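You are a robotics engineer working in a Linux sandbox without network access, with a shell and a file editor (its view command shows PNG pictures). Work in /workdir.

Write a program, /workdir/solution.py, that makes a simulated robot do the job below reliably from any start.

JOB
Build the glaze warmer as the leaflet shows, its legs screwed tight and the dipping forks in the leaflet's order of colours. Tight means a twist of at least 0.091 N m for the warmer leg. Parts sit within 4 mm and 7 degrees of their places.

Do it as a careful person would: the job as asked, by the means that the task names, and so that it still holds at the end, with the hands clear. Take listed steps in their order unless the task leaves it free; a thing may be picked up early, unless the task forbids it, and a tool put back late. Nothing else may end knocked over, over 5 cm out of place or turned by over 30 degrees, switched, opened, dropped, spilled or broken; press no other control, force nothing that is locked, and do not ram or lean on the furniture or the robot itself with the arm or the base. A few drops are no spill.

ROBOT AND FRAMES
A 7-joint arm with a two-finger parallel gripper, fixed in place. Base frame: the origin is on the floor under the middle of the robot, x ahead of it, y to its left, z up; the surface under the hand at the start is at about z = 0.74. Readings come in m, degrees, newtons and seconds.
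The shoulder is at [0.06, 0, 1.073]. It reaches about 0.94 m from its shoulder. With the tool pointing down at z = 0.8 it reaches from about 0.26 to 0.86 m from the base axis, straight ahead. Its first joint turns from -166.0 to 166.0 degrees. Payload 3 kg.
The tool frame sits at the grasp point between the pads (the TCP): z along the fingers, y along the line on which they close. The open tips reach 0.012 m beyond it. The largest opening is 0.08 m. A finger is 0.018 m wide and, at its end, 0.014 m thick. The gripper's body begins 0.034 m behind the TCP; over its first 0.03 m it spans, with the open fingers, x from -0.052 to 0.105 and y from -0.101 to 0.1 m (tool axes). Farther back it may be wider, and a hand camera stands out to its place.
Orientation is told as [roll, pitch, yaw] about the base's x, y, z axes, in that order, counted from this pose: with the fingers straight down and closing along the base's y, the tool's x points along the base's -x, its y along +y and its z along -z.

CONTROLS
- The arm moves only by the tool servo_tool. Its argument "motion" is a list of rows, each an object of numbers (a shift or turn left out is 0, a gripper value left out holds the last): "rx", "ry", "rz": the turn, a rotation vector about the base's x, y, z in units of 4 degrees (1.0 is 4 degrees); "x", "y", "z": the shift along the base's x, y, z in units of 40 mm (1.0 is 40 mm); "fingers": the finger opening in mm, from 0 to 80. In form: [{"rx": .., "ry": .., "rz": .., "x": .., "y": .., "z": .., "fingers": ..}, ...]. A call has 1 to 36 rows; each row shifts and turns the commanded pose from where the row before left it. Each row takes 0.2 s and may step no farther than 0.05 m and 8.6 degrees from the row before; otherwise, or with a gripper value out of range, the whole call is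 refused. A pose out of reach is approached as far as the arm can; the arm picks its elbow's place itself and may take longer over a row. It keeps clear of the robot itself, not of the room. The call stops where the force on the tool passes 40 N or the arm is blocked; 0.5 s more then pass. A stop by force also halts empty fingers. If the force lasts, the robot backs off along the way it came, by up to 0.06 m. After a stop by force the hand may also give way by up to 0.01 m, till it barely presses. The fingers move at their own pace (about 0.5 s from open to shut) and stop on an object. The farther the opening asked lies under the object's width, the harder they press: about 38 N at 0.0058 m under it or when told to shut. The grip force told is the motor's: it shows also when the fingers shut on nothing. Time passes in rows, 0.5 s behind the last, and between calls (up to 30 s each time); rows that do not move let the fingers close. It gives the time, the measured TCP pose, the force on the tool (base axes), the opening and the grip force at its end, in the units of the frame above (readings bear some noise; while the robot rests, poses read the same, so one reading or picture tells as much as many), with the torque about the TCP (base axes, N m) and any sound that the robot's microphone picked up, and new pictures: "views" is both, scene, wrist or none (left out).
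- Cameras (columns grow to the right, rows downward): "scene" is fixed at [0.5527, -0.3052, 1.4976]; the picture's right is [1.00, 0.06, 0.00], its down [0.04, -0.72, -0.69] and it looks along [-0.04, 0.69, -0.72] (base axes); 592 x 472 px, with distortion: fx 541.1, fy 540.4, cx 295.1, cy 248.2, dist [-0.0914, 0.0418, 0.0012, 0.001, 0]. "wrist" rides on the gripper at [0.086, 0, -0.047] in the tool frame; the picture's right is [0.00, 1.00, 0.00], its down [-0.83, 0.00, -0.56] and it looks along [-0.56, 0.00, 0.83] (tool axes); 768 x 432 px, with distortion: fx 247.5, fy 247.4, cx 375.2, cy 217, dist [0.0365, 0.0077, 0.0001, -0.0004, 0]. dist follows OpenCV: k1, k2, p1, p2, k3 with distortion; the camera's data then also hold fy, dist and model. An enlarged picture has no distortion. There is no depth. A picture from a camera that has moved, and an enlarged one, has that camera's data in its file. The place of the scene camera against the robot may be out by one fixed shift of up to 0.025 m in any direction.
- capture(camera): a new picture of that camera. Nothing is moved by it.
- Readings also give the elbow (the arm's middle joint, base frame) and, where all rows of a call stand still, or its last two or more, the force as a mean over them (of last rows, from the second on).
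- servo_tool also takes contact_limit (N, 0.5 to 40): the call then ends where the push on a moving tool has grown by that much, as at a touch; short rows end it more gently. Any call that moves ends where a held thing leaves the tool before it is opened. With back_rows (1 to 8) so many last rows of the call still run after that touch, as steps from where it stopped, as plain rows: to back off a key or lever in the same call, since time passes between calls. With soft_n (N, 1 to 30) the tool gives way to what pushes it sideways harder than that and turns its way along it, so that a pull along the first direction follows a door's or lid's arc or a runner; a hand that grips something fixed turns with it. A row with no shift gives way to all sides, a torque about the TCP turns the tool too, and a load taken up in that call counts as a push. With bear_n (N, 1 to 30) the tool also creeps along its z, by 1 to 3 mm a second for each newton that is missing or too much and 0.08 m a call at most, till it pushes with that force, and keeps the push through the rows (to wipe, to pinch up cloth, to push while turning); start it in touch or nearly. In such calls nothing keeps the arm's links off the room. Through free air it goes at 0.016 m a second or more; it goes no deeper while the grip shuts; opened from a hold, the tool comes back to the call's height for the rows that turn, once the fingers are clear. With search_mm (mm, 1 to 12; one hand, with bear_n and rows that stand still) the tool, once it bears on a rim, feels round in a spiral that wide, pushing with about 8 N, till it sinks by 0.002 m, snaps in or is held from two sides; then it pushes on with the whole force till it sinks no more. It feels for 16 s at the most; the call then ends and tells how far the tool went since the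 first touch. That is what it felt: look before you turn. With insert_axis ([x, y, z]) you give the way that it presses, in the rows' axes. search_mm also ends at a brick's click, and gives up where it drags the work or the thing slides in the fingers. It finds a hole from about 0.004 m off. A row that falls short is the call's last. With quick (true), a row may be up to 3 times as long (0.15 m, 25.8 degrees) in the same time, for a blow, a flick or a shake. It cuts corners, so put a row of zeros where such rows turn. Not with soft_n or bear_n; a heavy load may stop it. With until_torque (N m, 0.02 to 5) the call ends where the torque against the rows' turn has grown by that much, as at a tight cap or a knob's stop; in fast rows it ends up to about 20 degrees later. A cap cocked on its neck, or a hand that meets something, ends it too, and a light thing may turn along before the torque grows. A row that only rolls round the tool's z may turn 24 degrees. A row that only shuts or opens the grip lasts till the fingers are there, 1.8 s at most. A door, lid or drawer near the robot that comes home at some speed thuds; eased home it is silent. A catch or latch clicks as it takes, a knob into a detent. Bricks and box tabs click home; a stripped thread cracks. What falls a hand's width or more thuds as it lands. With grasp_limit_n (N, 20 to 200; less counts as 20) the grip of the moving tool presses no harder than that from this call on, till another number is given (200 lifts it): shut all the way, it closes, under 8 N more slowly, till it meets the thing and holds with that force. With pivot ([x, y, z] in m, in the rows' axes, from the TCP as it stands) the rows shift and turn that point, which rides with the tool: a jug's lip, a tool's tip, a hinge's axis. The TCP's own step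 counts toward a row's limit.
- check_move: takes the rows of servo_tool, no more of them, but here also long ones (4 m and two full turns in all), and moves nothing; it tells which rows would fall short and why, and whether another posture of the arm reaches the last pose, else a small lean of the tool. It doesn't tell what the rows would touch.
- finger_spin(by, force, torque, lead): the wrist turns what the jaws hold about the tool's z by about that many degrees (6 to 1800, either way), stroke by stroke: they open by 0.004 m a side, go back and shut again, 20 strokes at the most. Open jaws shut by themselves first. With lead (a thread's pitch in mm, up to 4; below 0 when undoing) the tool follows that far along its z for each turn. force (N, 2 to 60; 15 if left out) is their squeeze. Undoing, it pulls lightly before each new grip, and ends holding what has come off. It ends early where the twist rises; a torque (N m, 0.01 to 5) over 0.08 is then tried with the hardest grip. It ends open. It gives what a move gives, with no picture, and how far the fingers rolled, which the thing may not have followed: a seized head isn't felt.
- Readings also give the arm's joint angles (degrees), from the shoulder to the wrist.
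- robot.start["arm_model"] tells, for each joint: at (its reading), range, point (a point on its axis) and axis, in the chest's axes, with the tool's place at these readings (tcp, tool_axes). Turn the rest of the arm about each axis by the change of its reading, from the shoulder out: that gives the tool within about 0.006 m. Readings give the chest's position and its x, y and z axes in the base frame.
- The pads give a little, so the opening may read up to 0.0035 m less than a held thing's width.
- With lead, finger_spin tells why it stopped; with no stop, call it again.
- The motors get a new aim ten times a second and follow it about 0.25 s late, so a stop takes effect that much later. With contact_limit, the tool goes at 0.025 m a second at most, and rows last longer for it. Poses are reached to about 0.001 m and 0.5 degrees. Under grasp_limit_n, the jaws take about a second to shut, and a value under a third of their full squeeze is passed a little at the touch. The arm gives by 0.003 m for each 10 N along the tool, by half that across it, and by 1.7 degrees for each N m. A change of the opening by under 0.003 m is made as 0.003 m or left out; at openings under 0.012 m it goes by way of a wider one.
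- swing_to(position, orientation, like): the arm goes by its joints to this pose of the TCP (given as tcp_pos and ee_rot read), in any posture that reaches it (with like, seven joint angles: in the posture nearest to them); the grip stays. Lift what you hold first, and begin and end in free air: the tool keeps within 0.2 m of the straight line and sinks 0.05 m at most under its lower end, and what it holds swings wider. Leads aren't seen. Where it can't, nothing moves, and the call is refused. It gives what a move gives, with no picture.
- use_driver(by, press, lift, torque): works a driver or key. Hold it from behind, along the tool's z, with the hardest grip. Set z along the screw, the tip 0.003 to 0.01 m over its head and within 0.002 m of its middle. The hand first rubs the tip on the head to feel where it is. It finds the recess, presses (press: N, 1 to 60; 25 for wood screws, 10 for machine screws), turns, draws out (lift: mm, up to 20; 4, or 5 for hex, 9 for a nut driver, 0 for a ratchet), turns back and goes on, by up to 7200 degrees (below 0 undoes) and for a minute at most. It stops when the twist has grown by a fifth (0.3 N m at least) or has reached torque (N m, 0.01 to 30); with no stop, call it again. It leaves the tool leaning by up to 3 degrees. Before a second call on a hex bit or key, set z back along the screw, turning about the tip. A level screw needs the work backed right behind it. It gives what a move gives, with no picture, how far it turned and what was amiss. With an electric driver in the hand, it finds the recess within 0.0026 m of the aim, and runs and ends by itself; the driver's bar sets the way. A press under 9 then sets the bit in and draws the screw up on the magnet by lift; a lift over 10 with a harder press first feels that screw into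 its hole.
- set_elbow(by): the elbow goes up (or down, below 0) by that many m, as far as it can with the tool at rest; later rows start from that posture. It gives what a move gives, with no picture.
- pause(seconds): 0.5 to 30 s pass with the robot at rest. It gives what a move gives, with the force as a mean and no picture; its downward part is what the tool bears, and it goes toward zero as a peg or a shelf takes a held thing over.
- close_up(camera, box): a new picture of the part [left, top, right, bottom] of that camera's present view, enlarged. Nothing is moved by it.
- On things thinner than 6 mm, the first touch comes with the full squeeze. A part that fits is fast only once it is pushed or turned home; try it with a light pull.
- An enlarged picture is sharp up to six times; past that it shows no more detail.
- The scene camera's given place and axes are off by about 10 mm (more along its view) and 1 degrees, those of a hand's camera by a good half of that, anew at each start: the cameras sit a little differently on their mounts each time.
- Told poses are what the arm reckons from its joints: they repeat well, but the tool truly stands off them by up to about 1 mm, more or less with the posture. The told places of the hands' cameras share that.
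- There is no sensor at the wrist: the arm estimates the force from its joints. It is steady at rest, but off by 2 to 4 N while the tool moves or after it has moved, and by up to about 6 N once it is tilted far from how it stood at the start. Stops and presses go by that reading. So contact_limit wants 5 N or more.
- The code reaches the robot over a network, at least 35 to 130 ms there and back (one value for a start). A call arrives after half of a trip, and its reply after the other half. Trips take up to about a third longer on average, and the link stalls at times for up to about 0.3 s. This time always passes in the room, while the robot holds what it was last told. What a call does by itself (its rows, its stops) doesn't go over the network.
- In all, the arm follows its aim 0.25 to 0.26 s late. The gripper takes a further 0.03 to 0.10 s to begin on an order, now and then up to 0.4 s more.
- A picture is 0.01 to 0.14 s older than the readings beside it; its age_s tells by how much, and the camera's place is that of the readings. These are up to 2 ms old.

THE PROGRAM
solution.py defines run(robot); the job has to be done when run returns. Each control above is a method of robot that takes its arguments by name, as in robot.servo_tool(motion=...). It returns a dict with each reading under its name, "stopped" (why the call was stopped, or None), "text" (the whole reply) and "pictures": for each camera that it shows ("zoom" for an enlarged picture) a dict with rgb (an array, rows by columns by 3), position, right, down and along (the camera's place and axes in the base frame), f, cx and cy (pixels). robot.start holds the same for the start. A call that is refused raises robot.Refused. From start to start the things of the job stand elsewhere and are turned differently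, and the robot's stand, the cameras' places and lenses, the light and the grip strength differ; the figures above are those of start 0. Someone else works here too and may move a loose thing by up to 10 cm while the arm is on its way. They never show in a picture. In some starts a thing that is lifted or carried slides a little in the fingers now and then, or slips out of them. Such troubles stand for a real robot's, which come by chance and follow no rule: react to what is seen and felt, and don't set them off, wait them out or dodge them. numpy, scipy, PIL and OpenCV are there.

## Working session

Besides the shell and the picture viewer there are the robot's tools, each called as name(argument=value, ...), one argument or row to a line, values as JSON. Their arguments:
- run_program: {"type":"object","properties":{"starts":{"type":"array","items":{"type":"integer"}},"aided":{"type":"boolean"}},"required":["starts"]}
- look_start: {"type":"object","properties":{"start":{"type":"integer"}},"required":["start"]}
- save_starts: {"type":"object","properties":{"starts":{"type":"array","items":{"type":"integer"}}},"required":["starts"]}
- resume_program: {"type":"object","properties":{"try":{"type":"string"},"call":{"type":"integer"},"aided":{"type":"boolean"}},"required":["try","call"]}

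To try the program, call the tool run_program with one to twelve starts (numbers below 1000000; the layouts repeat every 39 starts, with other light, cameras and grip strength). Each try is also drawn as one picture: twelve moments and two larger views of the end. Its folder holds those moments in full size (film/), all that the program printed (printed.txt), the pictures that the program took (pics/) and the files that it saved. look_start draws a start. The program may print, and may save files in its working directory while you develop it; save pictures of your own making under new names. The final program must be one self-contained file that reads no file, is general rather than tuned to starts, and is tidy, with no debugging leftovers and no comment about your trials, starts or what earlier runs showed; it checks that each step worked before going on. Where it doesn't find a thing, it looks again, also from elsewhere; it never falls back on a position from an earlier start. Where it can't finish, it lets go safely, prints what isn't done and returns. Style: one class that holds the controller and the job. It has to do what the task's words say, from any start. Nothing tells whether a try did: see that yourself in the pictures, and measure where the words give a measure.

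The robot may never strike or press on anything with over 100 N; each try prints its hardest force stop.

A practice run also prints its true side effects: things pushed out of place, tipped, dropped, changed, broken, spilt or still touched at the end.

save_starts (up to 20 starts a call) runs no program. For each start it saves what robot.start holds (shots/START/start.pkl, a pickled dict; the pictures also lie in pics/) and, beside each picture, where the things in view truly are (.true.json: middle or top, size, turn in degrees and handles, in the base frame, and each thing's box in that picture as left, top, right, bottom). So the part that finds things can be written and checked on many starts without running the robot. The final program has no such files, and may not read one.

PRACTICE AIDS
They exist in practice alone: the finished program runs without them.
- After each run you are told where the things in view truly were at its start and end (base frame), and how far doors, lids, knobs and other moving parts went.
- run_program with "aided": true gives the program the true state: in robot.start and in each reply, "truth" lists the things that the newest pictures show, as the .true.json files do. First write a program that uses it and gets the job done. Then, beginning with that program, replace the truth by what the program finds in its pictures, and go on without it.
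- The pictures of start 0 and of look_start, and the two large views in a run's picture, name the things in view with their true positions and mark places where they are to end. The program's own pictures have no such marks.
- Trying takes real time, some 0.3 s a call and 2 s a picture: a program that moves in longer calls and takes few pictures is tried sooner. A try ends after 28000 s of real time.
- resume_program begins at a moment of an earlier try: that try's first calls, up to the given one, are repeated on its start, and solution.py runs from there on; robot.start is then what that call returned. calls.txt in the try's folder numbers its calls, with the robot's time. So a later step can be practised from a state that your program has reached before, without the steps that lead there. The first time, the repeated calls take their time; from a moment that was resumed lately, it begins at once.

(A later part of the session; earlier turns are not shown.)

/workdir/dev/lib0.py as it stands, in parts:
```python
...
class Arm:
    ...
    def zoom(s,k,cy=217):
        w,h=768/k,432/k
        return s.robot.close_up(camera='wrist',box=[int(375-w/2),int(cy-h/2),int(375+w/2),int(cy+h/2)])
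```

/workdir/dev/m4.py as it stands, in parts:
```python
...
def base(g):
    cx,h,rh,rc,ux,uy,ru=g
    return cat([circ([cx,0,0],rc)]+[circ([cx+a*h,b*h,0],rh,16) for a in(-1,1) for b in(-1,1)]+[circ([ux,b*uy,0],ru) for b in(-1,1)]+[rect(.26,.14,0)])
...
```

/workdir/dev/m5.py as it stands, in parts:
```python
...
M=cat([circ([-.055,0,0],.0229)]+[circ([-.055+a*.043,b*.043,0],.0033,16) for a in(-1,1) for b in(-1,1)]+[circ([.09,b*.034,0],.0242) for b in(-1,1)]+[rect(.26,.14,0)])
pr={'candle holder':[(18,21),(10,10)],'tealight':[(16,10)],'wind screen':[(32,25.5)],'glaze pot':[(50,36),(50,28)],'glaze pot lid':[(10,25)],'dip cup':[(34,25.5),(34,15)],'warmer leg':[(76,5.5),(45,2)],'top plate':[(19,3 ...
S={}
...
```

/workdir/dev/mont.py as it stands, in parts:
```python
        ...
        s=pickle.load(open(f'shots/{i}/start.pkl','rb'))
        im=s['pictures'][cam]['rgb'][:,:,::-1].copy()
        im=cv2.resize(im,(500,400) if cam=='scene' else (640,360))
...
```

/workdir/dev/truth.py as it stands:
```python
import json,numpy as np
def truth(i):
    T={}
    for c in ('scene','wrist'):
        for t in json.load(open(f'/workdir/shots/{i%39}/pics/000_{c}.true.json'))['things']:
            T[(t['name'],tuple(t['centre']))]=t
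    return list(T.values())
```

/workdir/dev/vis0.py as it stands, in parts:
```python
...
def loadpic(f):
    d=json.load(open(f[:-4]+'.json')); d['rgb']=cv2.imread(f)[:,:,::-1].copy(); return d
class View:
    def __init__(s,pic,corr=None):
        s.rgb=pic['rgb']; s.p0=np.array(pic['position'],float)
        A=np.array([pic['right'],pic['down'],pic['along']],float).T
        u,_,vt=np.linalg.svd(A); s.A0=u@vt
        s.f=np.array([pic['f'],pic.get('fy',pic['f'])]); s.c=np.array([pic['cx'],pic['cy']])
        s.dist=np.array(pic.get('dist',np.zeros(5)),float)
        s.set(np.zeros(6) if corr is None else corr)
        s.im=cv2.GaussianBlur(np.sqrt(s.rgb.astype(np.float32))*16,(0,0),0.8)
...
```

```bash
cd /workdir; cat > dev/p1_head.py <<'E'
"""Builds the glaze warmer as its leaflet shows, guided by the hand camera."""
from itertools import product
from types import SimpleNamespace

import cv2
import numpy as np
from scipy.optimize import least_squares
from scipy.spatial.transform import Rotation

MM = 0.001
UP = np.array([0.0, 0.0, 1.0])
FINGERS_DOWN = np.diag([-1.0, 1.0, -1.0])
SHOULDER = np.array([0.06, 0.0, 1.073])
WRIST_BACK, WRIST_ASIDE, ARM_LENGTH = 0.207, 0.088, 0.7194
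CAMERA_PLACE = np.array([0.086, 0.0, -0.047])
CAMERA_VIEW = np.array([-0.56, 0.0, 0.8285])
PAD_MIDDLE, PAD_HALF = 0.003, 0.009
WORKTOP = 0.74
BOARD, SLAB = 0.010, 0.016

# The hand without its fingers, as boxes in the tool frame (x0, x1, y0, y1, z0, z1 in mm).
HAND = MM * np.array([(-25, 25, -103, 103, -52, -34), (-31, 31, -103, 103, -110, -52),
                      (-54, -28, -25, 25, -90, -44), (66, 108, -17, 17, -88, -46),
                      (28, 80, -8, 8, -106, -72), (-55, 55, -55, 55, -300, -110)])

# Colours as ranges of log(red / green) and log(blue / green), the base's slate being neutral.
COLOURS = {"grey": (-0.08, 0.16, -0.22, 0.06), "brass": (0.03, 0.80, -4.0, -0.70),
           "copper": (0.46, 1.6, -2.0, -0.42), "red": (0.50, 3.0, -0.45, 0.06),
           "pink": (0.25, 0.95, 0.08, 0.45), "blue": (-3.0, -0.22, 0.25, 3.0),
           "green": (-3.0, -0.30, -2.0, -0.10), "yellow": (0.0, 0.34, -4.0, -0.85)}
FORK_COLOURS = ("blue", "green", "yellow", "pink")

LEG_HOLES = [(x, y) for x in (-43, 43) for y in (-43, 43)]
CUP_HOLES = [(145, -34), (145, 34)]
FORK_HOLES = [(78, y) for y in (-42, -14, 14, 42)]
RECESS, HOLDER_FLOOR, PLATE_TOP = 8, 10, 65
THREAD_PITCH, TIGHT = 1.0, 0.091

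# The leaflet's sheet, and where the pot stands in its plan (mm from the foot edge's middle).
SHEET_WIDTH, SHEET_HEIGHT, SHEET_LEAN = 430, 315, np.radians(32)
PLAN_POT = (80, 44)


def shape(tubes=(), boxes=(), bores=(), rings=(), lines=(), rods=(), **traits):
    """A kind of thing, from measures in mm.

    Its body is tubes (r0, r1, z0, z1) and boxes less bores (x, y, r). Its visible edges are
    rings (x, y, z, r), lines (start, end) and the flanks of rods (start, end, r).
    """
    kind = SimpleNamespace(tubes=MM * np.reshape(tubes, (-1, 4)), boxes=MM * np.reshape(boxes, (-1, 6)),
                           bores=MM * np.reshape(bores, (-1, 3)), **traits)
    points, tangents, radii, cloud = ([np.zeros((0, 3))] for _ in range(4))
    for x, y, z, r in rings:
        spokes = circle(int(np.clip(2.5 * r, 16, 64)))
        points.append([x, y, z] + r * spokes)
        tangents.append(np.cross(UP, spokes))
        radii.append(0 * spokes)
    flanks = [(a, b, side * r) for a, b, r in rods for side in (-1, 1)]
    for a, b, r in [(a, b, 0) for a, b in lines] + flanks:
        along = np.subtract(b, a, dtype=float)
        count = int(np.clip(np.linalg.norm(along) / 3, 4, 30))
        points.append(a + np.outer((np.arange(count) + 0.5) / count, along))
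        tangents.append(np.tile(unit(along), (count, 1)))
        radii.append(np.full((count, 3), r))
    for r0, r1, z0, z1 in tubes:
        for r, z in [(r1, z) for z in steps(z0, z1, 8)] + [(r, z1) for r in steps(r0, r1, 8)]:
            cloud.append(r * circle(max(6, int(1.3 * r))) + z * UP)
    for x0, x1, y0, y1, _, z1 in boxes:
        cloud.append(np.array(list(product(steps(x0, x1, 7), steps(y0, y1, 7), [z1]))))
    kind.points, kind.tangents, kind.radii = MM * np.vstack(points), np.vstack(tangents), MM * np.vstack(radii)
    kind.cloud = MM * np.vstack(cloud)
    for x, y, r in kind.bores:
        kind.cloud = kind.cloud[np.hypot(*(kind.cloud[:, :2] - [x, y]).T) > r]
    return kind


def unit(v):
    return v / (np.linalg.norm(v, axis=-1, keepdims=True) + 1e-12)


def steps(a, b, most):
    return np.linspace(a, b, int(np.ceil(abs(b - a) / most)) + 1)


def circle(count):
    angle = np.arange(count) * 2 * np.pi / count
    return np.column_stack([np.cos(angle), np.sin(angle), 0 * angle])


def border(x0, x1, y0, y1):
    corners = [(x0, y0, 0), (x1, y0, 0), (x1, y1, 0), (x0, y1, 0)]
    return [(corners[i - 1], corners[i]) for i in range(4)]


def upright(z0, z1, r):
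    return (0, 0, z0), (0, 0, z1), r


def fork(colour):
    return shape(tubes=[(0, 7, 54, 108), (0, 4.5, 44, 54), (0, 2, 0, 44)],
                 rings=[(0, 0, 108, 5.1), (0, 0, 54, 7)], rods=[upright(56, 103, 7)],
                 patches=[(colour, z, 0, 4) for z in (68, 86, 104)], rims=[(105, 7)], stands=7,
                 width=14, tips=87, entry=54, round=True)


# For the parts: patches (colour, z, r0, r1) and rims (z, r) show them from afar, and they stand
# that high over the board; width lies between the pads, whose tips reach down to tips; entry is
# how far over its seat a part first meets what takes it.
KINDS = {
    "base": shape(boxes=[(-75, 185, -70, 70, -16, 0)], lines=border(-75, 185, -70, 70),
                  rings=[(0, 0, 0, 22.9)] + [(x, y, 0, 3.3) for x, y in LEG_HOLES]
                  + [(x, y, 0, 24.2) for x, y in CUP_HOLES], round=False),
    "leg": shape(tubes=[(0, 8, 6, 66), (0, 3, 0, 77)], rings=[(0, 0, 66, 8), (0, 0, 6, 8)],
                 rods=[upright(8, 27, 8), upright(46, 65, 8), upright(68, 74, 3)],
                 patches=[("brass", z, 0, 6) for z in (22, 44, 66)], rims=[(66, 8)], stands=10,
                 width=16, tips=50, entry=6, round=True),
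    "holder": shape(tubes=[(19.7, 22.5, 0, 18), (0, 22.5, 0, HOLDER_FLOOR)],
                    rings=[(0, 0, 18, 22.5), (0, 0, 18, 19.7), (0, 0, 1, 22.5)], rods=[upright(2, 17, 22.5)],
                    patches=[("brass", 18, 0, 21)], rims=[(18, 22.5)], stands=0,
                    width=45, tips=RECESS + 1, entry=RECESS, round=True),
    "tealight": shape(tubes=[(0, 18.9, 0, 16)], rings=[(0, 0, 16, 18.9), (0, 0, 0.5, 18.9)],
                      rods=[upright(1, 15, 18.9)], patches=[("white", 16, 0, 16)], rims=[(16, 18.9)],
                      stands=0, width=38, tips=7, entry=18 - HOLDER_FLOOR, round=True),
    "screen": shape(tubes=[(24.1, 27, 0, 32)], rings=[(0, 0, 32, 27), (0, 0, 32, 24.1), (0, 0, 0, 27)],
                    rods=[upright(1, 31, 27)], patches=[("copper", 32, 24.3, 26.7)],
                    rims=[(32, 27), (32, 24.1)], stands=0, width=54, tips=15,
                    entry=16 + HOLDER_FLOOR - RECESS, round=True),
    "plate": shape(boxes=[(-56, 94, -56, 56, -5, 0)], bores=[(0, 0, 30.9)], lines=border(-56, 94, -56, 56),
                   rings=[(0, 0, 0, 30.9)] + [(x, y, 0, 3.85) for x, y in LEG_HOLES]
                   + [(x, y, 0, 5.2) for x, y in FORK_HOLES],
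                   patches=[("grey", 0, 34, 50), ("warm", 0, 0, 24)], rims=[(0, 30.9)], stands=19,
                   width=25, tips=-11.5, entry=11, round=False),
    "cup": shape(tubes=[(24, 27, 10, 34), (0, 23.5, 0, 10)], rings=[(0, 0, 34, 27), (0, 0, 34, 24)],
                 rods=[upright(16, 33, 27)], patches=[("white", 34, 24.3, 26.7), ("grey", 34, 0, 21)],
                 rims=[(34, 27), (34, 24)], stands=0, width=54, tips=21, entry=RECESS, round=True),
    "pot": shape(tubes=[(34.7, 37.5, 12, 50), (0, 30, 0, 12)], boxes=[(-88, -38, -7, 7, 29, 43)],
                 rings=[(0, 0, 49.7, 37.5), (0, 0, 49.7, 34.7)],
                 rods=[upright(13, 48, 37.5), ((-84, 0, 36), (-42, 0, 36), 7.8)],
                 patches=[("red", 50, 35, 37.3), ("grey", 50, 0, 31)], rims=[(50, 37.5), (50, 34.7)],
                 stands=0, width=75, tips=28, entry=12, round=False),
    "lid": shape(tubes=[(0, 37, 6, 9), (0, 20, 9, 12), (0, 7.5, 9, 31), (0, 33, 0, 6)],
                 rings=[(0, 0, 8.7, 37.1), (0, 0, 31, 6)], rods=[upright(15, 29, 7.5)],
                 patches=[("red", 9, 0, 34)], rims=[(9, 37)], stands=0,
                 width=15, tips=15, entry=6, round=True),
    **{colour + " fork": fork(colour) for colour in FORK_COLOURS},
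    "leg rack": shape(boxes=[(-92, 92, -20, 20, 0, 16)]),
    "fork rack": shape(boxes=[(-92, 92, -21, 21, 0, 61)]),
    "plate rest": shape(boxes=[(-45, 80, -45, 45, 0, 14)]),
    "leaflet": shape(boxes=[(-SHEET_WIDTH / 2, SHEET_WIDTH / 2, 0, SHEET_HEIGHT, -3, 0)]),
}


def wrap(degrees):
    return (degrees + 180) % 360 - 180


def frame(position, axes=np.eye(3)):
    pose = np.eye(4)
    pose[:3, :3], pose[:3, 3] = axes, position
    return pose


def turn(yaw, pitch=0.0, roll=0.0):
    return Rotation.from_euler("xyz", [roll, pitch, yaw], degrees=True).as_matrix()


def tool_axes(yaw, pitch=0.0, roll=0.0):
    return turn(yaw, pitch, roll) @ FINGERS_DOWN


def twist(values):
    return frame(values[:3], Rotation.from_rotvec(values[3:]).as_matrix())


def carry(pose, points):
    return points @ pose[:3, :3].T + pose[:3, 3]


def local(pose, points):
    return (points - pose[:3, 3]) @ pose[:3, :3]


def shifted(pose, offset):
    return frame(pose[:3, 3] + offset, pose[:3, :3])


def yaw_of(pose):
    return np.degrees(np.arctan2(pose[1, 0], pose[0, 0]))


def lean_of(pose):
    return np.degrees(np.arccos(np.clip(pose[2, 2], -1, 1)))


def heading(degrees):
    return turn(degrees)[:, 0]


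def bearing(position):
    return np.degrees(np.arctan2(position[1] - SHOULDER[1], position[0] - SHOULDER[0]))


def apart(a, b):
    return np.linalg.norm((a - b)[..., :2], axis=-1)


def box_distance(boxes, points):
    """Each point's distance from the nearest of the boxes; below 0 inside."""
    gap = np.maximum(boxes[:, 0::2] - points[..., None, :], points[..., None, :] - boxes[:, 1::2])
    return (np.linalg.norm(np.maximum(gap, 0), axis=-1) + np.minimum(gap.max(-1), 0)).min(-1)


def corners(boxes):
    return np.array([c for box in boxes for c in product(box[0:2], box[2:4], box[4:6])])


def finger_boxes(opening):
    gap = opening / 2 / MM
    one = [(-10, 10, gap, gap + 14.5, -6, 12), (-11, 11, gap + 9, gap + 21, -16, -6),
           (-12, 12, gap + 14, gap + 27, -34, -16)]
    return MM * np.array(one + [(x0, x1, -y1, -y0, z0, z1) for x0, x1, y0, y1, z0, z1 in one])


def inside(kind, points, skin):
    """Which points, in the thing's frame, lie deeper in its body than skin."""
    radius, height = np.hypot(points[..., 0], points[..., 1]), points[..., 2]
    hit = np.zeros(height.shape, bool)
    for r0, r1, z0, z1 in kind.tubes:
        hit |= (radius > r0 + skin * (r0 > 0)) & (radius < r1 - skin) & (height > z0 + skin) & (height < z1 - skin)
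    for box in kind.boxes:
        hit |= np.all((points > box[0::2] + skin) & (points < box[1::2] - skin), axis=-1)
    for x, y, r in kind.bores:
        hit &= np.hypot(points[..., 0] - x, points[..., 1] - y) > r + skin
    return hit


def outline(kind, pose, eye):
    """Points and tangents of the thing's edges as seen from eye, in the base frame."""
    sight = local(pose, eye) - kind.points
    sight -= kind.tangents * np.sum(sight * kind.tangents, axis=1, keepdims=True)
    sine = np.minimum(np.abs(kind.radii) / (np.linalg.norm(sight, axis=1, keepdims=True) + 1e-9), 1)
    flank = kind.radii * np.sqrt(1 - sine ** 2) * np.cross(kind.tangents, unit(sight))
    points = kind.points + flank + np.abs(kind.radii) * sine * unit(sight)
    return carry(pose, points), kind.tangents @ pose[:3, :3].T


def project(view, points):
    q = local(view.pose, points)
    depth = np.maximum(q[..., 2], 1e-3)
    x, y = np.clip(q[..., 0] / depth, -3, 3), np.clip(q[..., 1] / depth, -3, 3)
    k1, k2, p1, p2, _ = view.dist
    r = x * x + y * y
    gain = 1 + k1 * r + k2 * r * r
    bent = [x * gain + 2 * p1 * x * y + p2 * (r + 2 * x * x), y * gain + p1 * (r + 2 * y * y) + 2 * p2 * x * y]
    return np.stack(bent, -1) * view.focal + view.centre


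def on_level(view, pixels, level):
    """Where the sight lines through these pixels meet the height level."""
    lens = np.array([[view.focal[0], 0, view.centre[0]], [0, view.focal[1], view.centre[1]], [0, 0, 1]])
    flat = cv2.undistortPoints(np.array(pixels, float).reshape(-1, 1, 2), lens, view.dist).reshape(-1, 2)
    rays = np.column_stack([flat, np.ones(len(flat))]) @ view.pose[:3, :3].T
    return view.pose[:3, 3] + rays * ((level - view.pose[2, 3]) / np.minimum(rays[:, 2], -1e-3))[:, None]


def in_picture(view, pixels, margin=2):
    return np.all((pixels > margin) & (pixels < np.array(view.rgb.shape[1::-1]) - 1 - margin), axis=-1)


def sample(image, pixels, method=cv2.INTER_LINEAR):
    pixels = np.clip(pixels, -9, 9999).astype(np.float32)
    return cv2.remap(image, pixels[..., 0], pixels[..., 1], method, borderMode=cv2.BORDER_REPLICATE)


def edge_field(image, floor):
    """Each pixel's edge direction as a doubled angle, of length 1 for an edge well over floor."""
    gx, gy = (cv2.Sobel(image, cv2.CV_32F, *order, scale=1 / 8) for order in ((1, 0), (0, 1)))
    xx, yy, xy = (gx * gx).sum(-1), (gy * gy).sum(-1), (gx * gy).sum(-1)
    return np.dstack([xx - yy, 2 * xy]) / (xx + yy + floor ** 2)[..., None]


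def normals(view, points, tangents):
    pixels = project(view, points)
    along = unit(project(view, points + 1e-4 * tangents) - pixels)
    return pixels, np.stack([along[..., 1], -along[..., 0]], -1)


def nearest_edges(view, points, tangents, window):
    """For each model point: the edge pixel within window (m) across it, its normal, and if there is one."""
    pixels, across = normals(view, points, tangents)
    span = max(2.0, window * view.focal[0] / np.median(local(view.pose, points)[:, 2]))
    offsets = np.arange(-np.ceil(span) - 1.5, np.ceil(span) + 1.6, 0.5)
    profile = sample(view.tone, pixels[:, None] + across[:, None] * offsets[:, None], cv2.INTER_CUBIC)
    slope = np.linalg.norm(profile[:, 2:] - profile[:, :-2], axis=2)
    before, at, after, offsets = slope[:, :-2], slope[:, 1:-1], slope[:, 2:], offsets[2:-2]
    merit = np.where((at >= before) & (at >= after), at * np.exp(-(offsets / span) ** 2), 0)
    best = np.arange(len(points)), merit.argmax(1)
    bend = np.minimum(before[best] - 2 * at[best] + after[best], -1e-6)
    offset = offsets[best[1]] + 0.25 * np.clip((before[best] - after[best]) / bend, -1, 1)
    found = (merit[best] > 0) & (at[best] > view.faint) & in_picture(view, pixels, span)
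    return pixels + across * offset[:, None], across, found


def disc_kernel(r0, r1, cell):
    size = int(r1 / cell) + 2
    radius = cell * np.hypot(*np.mgrid[-size:size + 1, -size:size + 1])
    kernel = np.clip((r1 - radius) / cell + 0.5, 0, 1) * np.clip((radius - r0) / cell + 0.5 + (r0 == 0), 0, 1)
    return (kernel / kernel.sum()).astype(np.float32)


def peaks(score, count, spacing):
    """The (row, column) of the highest separate peaks."""
    score, found = score.copy(), []
    for _ in range(count):
        row, column = np.unravel_index(score.argmax(), score.shape)
        found.append((row, column))
        cv2.circle(score, (int(column), int(row)), int(spacing), -1e3, -1)
    return found


def floor_grid(low, high, cell):
    x, y = np.meshgrid(np.arange(low[0], high[0], cell), np.arange(low[1], high[1], cell))
    return np.dstack([x, y, 0 * x])


def blobs(mask, least):
    """Centre and area of each patch of the mask, the largest first."""
    _, _, stats, centres = cv2.connectedComponentsWithStats(mask.astype(np.uint8))
    found = [(centre, area) for centre, area in zip(centres[1:], stats[1:, cv2.CC_STAT_AREA]) if area >= least]
    return sorted(found, key=lambda blob: -blob[1])

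E
cat > dev/p2_see.py <<'E'

class GlazeWarmer:
    """The robot's controller and the job."""

    def __init__(self, robot):
        self.robot = robot
        self.mount = np.eye(4)
        self.slate = np.full(3, 110.0)
        self.things = []
        self.held = None
        self.base = self.thing("base", frame([0, 0, WORKTOP + BOARD + SLAB]))
        self.fork_order = None
        self.note(robot.start)
        self.wide = self.view(robot.start["pictures"]["wrist"])

    @staticmethod
    def thing(name, pose):
        return SimpleNamespace(name=name, kind=KINDS[name], pose=pose, seat=None)

    @property
    def board(self):
        return self.base.pose[2, 3] - SLAB

    def named(self, name):
        return [thing for thing in self.things if thing.name == name]

    # ---- Pictures ----

    def view(self, picture, on_hand=True):
        left, _, right = np.linalg.svd(np.column_stack([picture[axis] for axis in ("right", "down", "along")]))
        told = frame(picture["position"], left @ right)
        rough = 16 * np.sqrt(picture["rgb"].astype(np.float32))
        tone = cv2.GaussianBlur(rough, (0, 0), 1.0)
        grain = np.median(np.linalg.norm(tone[:, 1:] - tone[:, :-1], axis=2))
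        return SimpleNamespace(rgb=picture["rgb"], tone=tone, faint=max(2.5, 3 * grain), told=told,
                               pose=told @ self.mount if on_hand else told, field=None,
                               focal=np.array([picture["f"], picture.get("fy", picture["f"])]),
                               centre=np.array([picture["cx"], picture["cy"]]),
                               dist=np.array(picture.get("dist", np.zeros(5)), float),
                               tool=self.tool, opening=self.opening)

    def capture(self):
        return self.view(self.robot.capture(camera="wrist")["pictures"]["wrist"])

    def enlarge(self, low, high):
        """A close-up of the hand camera that holds the pixels from low to high."""
        size = np.array(self.wide.rgb.shape[1::-1], float)
        low, high = np.clip(low, 0, size), np.clip(high, 0, size)
        half = size / 2 * np.clip(np.max((high - low) / size), 1 / 5.5, 0.9)
        middle = np.clip((low + high) / 2, half, size - half)
        box = [int(round(v)) for v in (*(middle - half), *(middle + half))]
        return self.view(self.robot.close_up(camera="wrist", box=box)["pictures"]["zoom"])

    def close_up(self, points, margin=0.012):
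        """A close-up of these points and of the margin round them."""
        self.wide.pose = self.tool @ np.linalg.inv(self.wide.tool) @ self.wide.told @ self.mount
        pixels = project(self.wide, points)
        pad = margin * self.wide.focal[0] / np.median(local(self.wide.pose, points)[:, 2])
        return self.enlarge(pixels.min(0) - pad, pixels.max(0) + pad)

    def coloured(self, rgb, colour):
        """Which pixels have this colour."""
        balanced = rgb * (self.slate[1] / self.slate) + 8
        red, blue = np.log(balanced[..., 0] / balanced[..., 1]), np.log(balanced[..., 2] / balanced[..., 1])
        if colour == "warm":
            return red - blue > 0.25
        r0, r1, b0, b1 = COLOURS["grey" if colour == "white" else colour]
        lit = balanced.max(-1) > (1.35 if colour == "white" else 0.3) * self.slate[1]
        return lit & (red > r0) & (red < r1) & (blue > b0) & (blue < b1)

    # ---- Fitting a thing's edges to pictures ----

    def visible(self, view, thing, pose):
        """Which of the thing's edge points the view shows, the fingers and other things considered."""
        eye = view.pose[:3, 3]
        points, _ = outline(thing.kind, pose, eye)
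        seen = in_picture(view, project(view, points), 4) & (local(view.pose, points)[:, 2] > 0.02)
        sight = unit(eye - points[seen])[:, None]
        rays = points[seen, None] + sight * np.arange(1.0 * MM, 0.13, 1.5 * MM)[:, None]
        hidden = inside(thing.kind, local(pose, rays), 0.4 * MM).any(1)
        for other in self.things:
            if other is not thing and other.name != "plate rest" and apart(other.pose[:3, 3], pose[:3, 3]) < 0.25:
                skin = -1.0 * MM if len(other.kind.tubes) else 1.5 * MM
                hidden |= inside(other.kind, local(other.pose, rays), skin).any(1)
        near_hand = points[seen, None] + sight * (np.linalg.norm(eye - points[seen], axis=1)[:, None]
                                                  - np.arange(0.06, 0.125, 2 * MM)).clip(0)[..., None]
        hidden |= box_distance(finger_boxes(view.opening), local(view.tool, near_hand)).min(1) < 0.7 * MM
        seen[seen] = ~hidden
        return seen

    def best_of(self, views, thing, poses, blur):
        """Of the poses, the one whose outline lies best on the views' edges, blurred by blur (m)."""
        poses, middle = np.array(poses), poses[len(poses) // 2]
        total = np.zeros(len(poses))
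        for view in views:
            seen = self.visible(view, thing, middle) | (not thing.kind.round and thing is not self.held)
            if seen.sum() < 8:
                continue
            if view.field is None:
                view.field = edge_field(view.tone, 1.5 * view.faint)
            field = cv2.GaussianBlur(view.field, (0, 0), max(
                0.5, blur * view.focal[0] / max(0.05, local(view.pose, middle[:3, 3])[2])))
            points, tangents = outline(thing.kind, middle, view.pose[:3, 3])
            points, tangents = local(middle, points[seen][::2]), tangents[seen][::2] @ middle[:3, :3]
            axes = poses[:, :3, :3].transpose(0, 2, 1)
            pixels, across = normals(view, points @ axes + poses[:, None, :3, 3], tangents @ axes)
            edge = sample(field, pixels) * in_picture(view, pixels)[..., None]
            x, y = across[..., 0], across[..., 1]
            total += np.sum(edge[..., 0] * (x * x - y * y) + edge[..., 1] * 2 * x * y, axis=1)
        return poses[total.argmax()]

    def refine(self, views, thing, pose, spread, pivot=None, windows=(1.5, 1.0, 0.7, 0.5)):
        """Draws the pose onto the views' edges, and tells which share of its outline lies on one.

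        spread gives the likely shifts (mm) and turns (degrees) in the frame pivot.
        """
        pivot = frame(pose[:3, 3]) if pivot is None else pivot
        spread = np.r_[MM * np.array(spread[:3]), np.radians(spread[3:])]
        sights = [(view, self.visible(view, thing, pose)) for view in views]
        sights = [(view, seen) for view, seen in sights if seen.sum() >= 8]
        if not sights:
            return pose, 0.0
        start, change = np.linalg.inv(pivot) @ pose, np.zeros(6)
        for window in (*windows, windows[-1]):
            pose = pivot @ twist(change) @ start
            slopes, misses, hits = [], [], []
            for view, seen in sights:
                points, tangents = (a[seen] for a in outline(thing.kind, pose, view.pose[:3, 3]))
                edges, across, found = nearest_edges(view, points, tangents, window * MM)
                pixels, arm = project(view, points), points - pivot[:3, 3]
                blur = np.maximum(0.6, 0.2 * MM * view.focal[0] / local(view.pose, points)[:, 2])
                motions = [*pivot[:3, :3].T, *(np.cross(axis, arm) for axis in pivot[:3, :3].T)]
                slope = np.column_stack([np.sum((project(view, points + 1e-5 * motion) - pixels) * across, 1)
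                                         for motion in motions]) / 1e-5
                miss = np.sum((edges - pixels) * across, 1) / blur
                slopes.append((slope / blur[:, None] * spread)[found])
                misses.append(miss[found])
                hits.append(found & (np.abs(miss) < 2))
            slope, miss, step = np.vstack(slopes), np.concatenate(misses), np.zeros(6)
            for _ in range(5):
                weight = min(1.0, 40 / max(len(miss), 1)) / (1 + ((miss - slope @ step) / (2 * window)) ** 2)
                step = np.linalg.solve(slope.T @ (weight[:, None] * slope) + np.eye(6),
                                       slope.T @ (weight * miss) - change / np.maximum(spread, 1e-12))
            change = change + step * spread
        return pivot @ twist(change) @ start, np.concatenate(hits).mean()

    def settle(self, views, thing, pose, within, depths=(0,)):
        """Fits a standing thing within that distance (m) of the pose, nearer or farther by depths (mm)."""
        sight = pose[:3, 3] - views[0].pose[:3, 3]
        cell = max(within / 7, 0.6 * MM)
        span = steps(-within, within, cell)
        pose = self.best_of(views, thing, [shifted(pose, [x, y, 0] + sight / sight[2] * z * MM)
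                                           for z in depths for x in span for y in span], 0.6 * cell)
        if not thing.kind.round:
            pose = self.best_of(views, thing, [pose @ frame([0, 0, 0], turn(a)) for a in steps(-6, 6, 0.5)], cell)
        return self.refine(views, thing, pose, (3, 3, 1.5, 0, 0, 0 if thing.kind.round else 3))

    # ---- Finding things ----

    def spot_base(self, view, low, high, cell):
        """The base's pose from the pattern of its three dark recesses, or None."""
        grid = floor_grid(low, high, cell) + self.base.pose[2, 3] * UP
        pixels = project(view, grid)
        flat = np.log(sample(view.rgb, pixels).astype(np.float32) + 10)
        light, tint = flat.mean(-1), np.abs(flat[..., 0] - flat[..., 2])
        pit, rim = disc_kernel(0, 0.019, cell), disc_kernel(0.027, 0.034, cell)
        around = cv2.filter2D(light, -1, rim)
        uneven = np.sqrt(np.maximum(cv2.filter2D(light ** 2, -1, rim) - around ** 2, 0))
        dark = around - cv2.filter2D(light, -1, pit) - uneven - cv2.filter2D(tint, -1, rim)
        dark *= in_picture(view, pixels)
        spots = [(grid[at], dark[at]) for at in peaks(dark, 12, 0.03 / cell) if dark[at] > 0.05]
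        best, most = None, 0.0
        for (a, dark_a), (b, dark_b), (c, dark_c) in product(spots, repeat=3):
            towards = (b + c) / 2 - a
            pose = frame(a, turn(np.degrees(np.arctan2(towards[1], towards[0]))))
            miss = np.abs(local(pose, np.array([b, c]))[:, :2] - MM * np.array(CUP_HOLES)).max()
            if miss < 0.014 and min(dark_a, dark_b, dark_c) > most:
                best, most = shifted(pose, (towards - 0.145 * unit(towards)) * 2 / 3), min(dark_a, dark_b, dark_c)
        return best

    def calibrate(self, views):
        """Fits the camera's true place on its mount and the base's pose to views from several sides."""
        def arrange(values):
            self.mount = twist(values[:6])
            self.base.pose = shifted(start, values[6:9]) @ frame([0, 0, 0], turn(np.degrees(values[9])))
            for view in views:
                view.pose = view.told @ self.mount

        def misses(values):
            arrange(values)
            points = carry(self.base.pose, self.base.kind.points)
            return np.concatenate([np.sum((project(view, points[index]) - edges) * across, 1)
                                   for view, index, edges, across in marks] + [30 * values[:6]])

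        start, values = self.base.pose, np.zeros(10)
        fitted = [self.settle([view], self.base, self.settle([view], self.base, start, 0.025)[0], 0.004,
                              steps(-18, 18, 3))[0] for view in views]
        marks = []
        for view, pose in zip(views, fitted):
            pose, share = self.refine([view], self.base, pose, (5, 5, 8, 1.5, 1.5, 2), windows=(3, 2, 1.2, 0.7))
            if share > 0.6:
                index = np.flatnonzero(self.visible(view, self.base, pose))
                points, tangents = (a[index] for a in outline(self.base.kind, pose, view.pose[:3, 3]))
                edges, across, found = nearest_edges(view, points, tangents, 0.7 * MM)
                marks.append((view, index[found], edges[found], across[found]))
        if len(marks) < max(4, len(views) - 1):
            return False
        for scale in (10.0, 0.7):
            fit = least_squares(misses, values, loss="soft_l1", f_scale=scale, x_scale=MM)
            values = fit.x
        arrange(values)
        slate = carry(self.base.pose, MM * ([80, 0, 0] + 22 * circle(40)))
        self.slate = np.mean([np.median(sample(view.rgb, project(view, slate)[None])[0], 0)
                              for view, *_ in marks], axis=0)
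        return np.median(np.abs(fit.fun)) < 1.0

    def likelihood(self, views, kind, grid, cell):
        """For each place on the grid, how well the views show this kind standing there."""
        total, weights = np.zeros(grid.shape[:2], np.float32), 1e-3
        for view in views:
            ground, colour, edge = grid + (self.board + kind.stands * MM) * UP, 1.0, 0.0
            for name, z, r0, r1 in kind.patches:
                mask = self.coloured(view.rgb, name).astype(np.float32)
                flat = sample(mask, project(view, ground + z * MM * UP))
                colour = colour * cv2.filter2D(flat, -1, disc_kernel(r0 * MM, r1 * MM, cell)).clip(0)
            for z, r in kind.rims:
                pixels = project(view, ground + z * MM * UP)
                field = edge_field(sample(view.tone, pixels), 3 * view.faint)
                ring = disc_kernel(r * MM - cell / 2, r * MM + cell / 2, cell)
                y, x = np.mgrid[:len(ring), :len(ring)] - len(ring) // 2
                for channel, wave in enumerate((np.cos, np.sin)):
                    kernel = (ring * wave(2 * np.arctan2(y, x))).astype(np.float32)
                    edge = edge + cv2.filter2D(field[..., channel], -1, kernel) / len(kind.rims)
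            whole = cv2.filter2D(in_picture(view, pixels).astype(np.float32), -1, ring) > 0.9
            weight = whole * (0.3 / np.linalg.norm(ground - view.pose[:3, 3], axis=-1)) ** 4
            total += weight * colour ** (1 / len(kind.patches)) * edge.clip(0)
            weights = weights + weight
        return (total / weights).astype(np.float32)

    def detect(self, views, name, count, others=()):
        """Up to count poses at which the views show such a thing standing, the others apart."""
        probe, cell = self.thing(name, np.eye(4)), 1.5 * MM
        eyes = np.array([view.pose[:3, 3] for view in views])
        middles = np.vstack([on_level(view, [np.array(view.rgb.shape[1::-1]) / 2], self.board) for view in views])
        area = np.vstack([eyes, middles])
        grid = floor_grid(area.min(0) - 0.27, area.max(0) + 0.27, cell)
        score, found = self.likelihood(views, probe.kind, grid, cell), []
        for at in peaks(score, count + len(others) + 2, 0.02 / cell):
            if score[at] < max(0.12, 0.3 * score.max()) or any(apart(grid[at], o) < 0.015 for o in others):
                continue
            pose = frame(grid[at] + (self.board + probe.kind.stands * MM) * UP)
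            near = sorted((view for view in views if in_picture(view, project(view, pose[:3, 3]), 15)),
                          key=lambda view: apart(view.pose[:3, 3], pose[:3, 3]))[:2]
            if not near:
                continue
            if not probe.kind.round:
                pose = self.best_of(near, probe, [pose @ frame([0, 0, 0], turn(a)) for a in range(0, 360, 2)], MM)
            fits = [self.settle([view], probe, pose, 0.003) for view in near]
            share = np.mean([share for _, share in fits])
            if share > 0.4:
                found.append((score[at] * share, fits[0][0]))
        return [pose for _, pose in sorted(found, key=lambda entry: -entry[0])[:count]]

    def read_plan(self, view):
        """Reads the forks' order and the leaflet's pose from a close-up of the plan from above."""
        red = cv2.morphologyEx(self.coloured(view.rgb, "red").astype(np.uint8), cv2.MORPH_CLOSE, np.ones((7, 7)))
        depth = cv2.distanceTransform(red, cv2.DIST_L2, 5)
        depth[~in_picture(view, np.dstack(np.indices(depth.shape)[::-1]), min(depth.shape) / 4)] = 0
        radius = depth.max()
        if radius < 10:
            return None
        core = cv2.morphologyEx(red, cv2.MORPH_OPEN, (disc_kernel(0, 0.5 * radius, 1) > 0).astype(np.uint8))
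        deepest = np.array(np.unravel_index(depth.argmax(), depth.shape)[::-1])
        pot = min(blobs(core, 1), key=lambda blob: np.linalg.norm(blob[0] - deepest))[0]
        dots = [[centre for centre, area in blobs(self.coloured(view.rgb, colour), 0.02 * radius ** 2)
                 if area < 0.4 * radius ** 2 and 1.5 < np.linalg.norm(centre - pot) / radius < 4][:6]
                for colour in FORK_COLOURS]
        plan = np.array([(0, 0, 1)] + [(x, y, 1) for x, y in FORK_HOLES], float)
        for chosen in product(*dots):
            middle = np.mean(chosen, axis=0)
            leftward = np.array([middle[1] - pot[1], pot[0] - middle[0]])
            order = np.argsort(np.array(chosen) @ leftward)
            marks = np.vstack([pot, np.array(chosen)[order]])
            mapping = np.linalg.lstsq(plan, marks, rcond=None)[0]
            scales = np.linalg.svd(mapping[:2], compute_uv=False) * 37.5 / radius
            if np.abs(plan @ mapping - marks).max() < 0.08 * radius and 0.7 < scales[1] <= scales[0] < 1.8:
                level = self.board - BOARD + PLAN_POT[1] * MM * np.cos(SHEET_LEAN)
                a, b = on_level(view, [pot, middle], level)
                axes = turn(np.degrees(np.arctan2(b[1] - a[1], b[0] - a[0])), 0, 90 - np.degrees(SHEET_LEAN))
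                return [FORK_COLOURS[i] for i in order], frame(a - axes[:, :2] @ PLAN_POT * MM, axes)
        return None
E
cat > dev/off1.py <<'E'
import sys,time,pickle,glob,json
exec(open('/workdir/dev/p1_head.py').read()+open('/workdir/dev/p2_see.py').read()+'''
    def note(self,r):
        self.tool=frame(r['tcp_pos'],tool_axes(*r['ee_rot'][::-1])); self.opening=r['gripper_width']
''')
from truth import truth
from vis0 import loadpic
np.set_printoptions(suppress=True,precision=2,linewidth=170)
def mk(st): return GlazeWarmer(SimpleNamespace(start=pickle.load(open(f'/workdir/shots/{st%39}/start.pkl','rb'))))
def origin(t):
    a=np.radians(t['yaw']); d={'warmer base':-.055,'top plate':-.019,'glaze pot':.0255}.get(t['name'],0)
    return np.array([t['centre'][0]+d*np.cos(a),t['centre'][1]+d*np.sin(a),t['foot_top_z'][0]])
def lv(g,f):
    v=g.view(loadpic(f)); v.tool=v.told@np.linalg.inv(g.wide.told)@g.wide.tool; return v
NM={'leg':'warmer leg','holder':'candle holder','tealight':'tealight','screen':'wind screen','plate':'top plate','cup':'dip cup','pot':'glaze pot','lid':'glaze pot lid',**{c+' fork':c+' dipping fork' for c in FORK_COLOURS}}
if __name__=='__main__':
  if sys.argv[1]=='base':
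    for st in range(39):
        g=mk(st); t=[t for t in truth(st) if t['name']=='warmer base'][0]; s=f'{st}'
        for v in (g.wide,g.view(g.robot.start['pictures']['scene'],False)):
            p=g.spot_base(v,(-.5,-1),(1,1),.004)
            s+=' None' if p is None else f" {apart(p[:3,3],origin(t))*1000:.0f}/{wrap(yaw_of(p)-t['yaw']):.0f}"
        print(s,end=' | ')
  else:
    for st in (0,1,3,7,9,24):
        g=mk(st); fs=sorted(glob.glob(f'/workdir/runs/008_start{st}/pics/*zoom.png')); V=[lv(g,f) for f in fs[:4]]
        t0=time.time(); g.base.pose=g.spot_base(V[0],(-.5,-1),(1,1),.002); g.things=[g.base]; ok=g.calibrate(V); print(st,ok,g.mount[:3,3]*1000,g.base.pose[:3,3]*1000,g.slate,round(time.time()-t0,1))
        V=[lv(g,f) for f in fs[4:8]]; t0=time.time(); s=''
        for n,tn in NM.items():
            P=g.detect(V[:3],n,{'leg':4,'cup':2}.get(n,1)); T=[t for t in truth(st) if t['name']==tn]
            s+=f' {n}:'
            for p in P:
                t=min(T,key=lambda t:apart(origin(t),p[:3,3])); s+=f"{apart(origin(t),p[:3,3])*1000:.1f},"+(f"({wrap(yaw_of(p)-t['yaw']):.1f})" if not KINDS[n].round else '')
        print(s,round(time.time()-t0,1)); r=g.read_plan(V[3]); print(r and (r[0],r[1][:3,3],yaw_of(r[1])))
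E
cd dev; python3 off1.py base; python3 off1.py parts
```

```text
0 11/0 5/0 | 1 19/1 19/1 | 2 9/0 16/1 | 3 6/-1 24/0 | 4 4/0 19/0 | 5 2/-1 7/0 | 6 None 77/1 | 7 11/0 29/0 | 8 12/-0 13/0 | 9 10/-1 49/-2 | 10 3/0 14/1 | 11 12/-0 22/-1 | 12 2/-1 19/0 | 13 11/0 15/0 | 14 8/0 38/0 | 15 8/2 41/-0 | 16 6/-1 35/0 | 17 7/-0 29/0 | 18 11/-1 26/-0 | 19 None 12/0 | 20 None 28/1 | 21 3/-1 25/-2 | 22 3/0 31/1 | 23 None 34/-1 | 24 19/0 35/-1 | 25 7/-2 19/-2 | 26 8/-2 7/-0 | 27 None 55/-2 | 28 4/0 6/-1 | 29 11/-0 8/-0 | 30 None 21/-1 | 31 7/-1 29/1 | 32 5/1 45/-1 | 33 10/-1 46/-1 | 34 2/1 31/0 | 35 3/-1 41/1 | 36 1/0 15/-1 | 37 9/0 14/-1 | 38 3/0 32/-1 | 0 True [-4.6   5.01 -3.79] [458.74 352.   766.25] [109.12 112.12 116.75] 1.9
 leg:1.4,1.7,2.0,595.9, holder:1.3, tealight:1.5, screen:1.3, plate:1.9,(0.3) cup:3.2,3.1, pot:1.5,(-1.3) lid:2.0, blue fork:2.9, green fork:3.2, yellow fork:2.9, pink fork:3.1, 14.9
(['blue', 'green', 'yellow', 'pink'], array([0.63, 0.58, 0.74]), np.float64(-54.84838278295924))
1 True [ 2.09  4.26 -7.84] [516.88 348.75 765.12] [110.88 111.75 111.25] 1.9
 leg:1.0,1.1,43.8,596.5, holder:1.8, tealight:1.3, screen:1.2, plate:1.9,(0.1) cup:0.7,0.6, pot:2.0,(-1.0) lid:0.4, blue fork:0.6, green fork:1.4, yellow fork:1.0, pink fork:1.0, 14.4
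None
3 True [4.87 4.33 4.8 ] [495.62 388.89 766.01] [111.38 111.62 109.5 ] 2.0
 leg:0.9,0.6,596.2,0.5, holder:0.5, tealight:0.7, screen:1.6, plate:1.0,(-0.4) cup:1.1,1.4, pot:2.8,(-1.8) lid:1.4, blue fork:0.1, green fork:0.9, yellow fork:0.5, pink fork:0.6, 14.4
None
7 True [-1.53 -0.6  -8.87] [625.19  74.74 765.28] [121.25 125.12 125.75] 1.5
 leg:0.5,0.8,1.0,596.5, holder:0.3, tealight:0.2, screen:0.4, plate:0.2,(-0.0) cup:1.2,1.1, pot:1.8,(-1.7) lid:1.4, blue fork:1.7, green fork:0.6, yellow fork:2.3, pink fork:1.5, 10.5
(['blue', 'green', 'yellow', 'pink'], array([0.89, 0.08, 0.74]), np.float64(-96.5616772574575))
9 True [  2.62   0.21 -10.09] [510.38 376.61 764.97] [ 88.62 100.5  106.25] 1.9
 leg:0.9,1.0,0.9,44.3, holder:0.5, tealight:1.6, screen:0.4, plate:1.3,(0.5) cup:0.3,1.2, pot:2.2,(0.5) lid:1.7, blue fork:1.3, green fork:1.5, yellow fork:0.6, pink fork:0.7, 15.0
None
24 True [-6.9  -1.98  6.3 ] [352.91 457.72 765.66] [108.25 109.   107.12] 1.7
 leg:1.7,2.5,2.3,595.1, holder:2.2, tealight:2.1, screen:2.1, plate:2.7,(0.1) cup:1.4,2.3, pot:1.5,(-1.6) lid:2.4, blue fork:1.8, green fork:2.0, yellow fork:1.9, pink fork:1.9, 14.0
None
```

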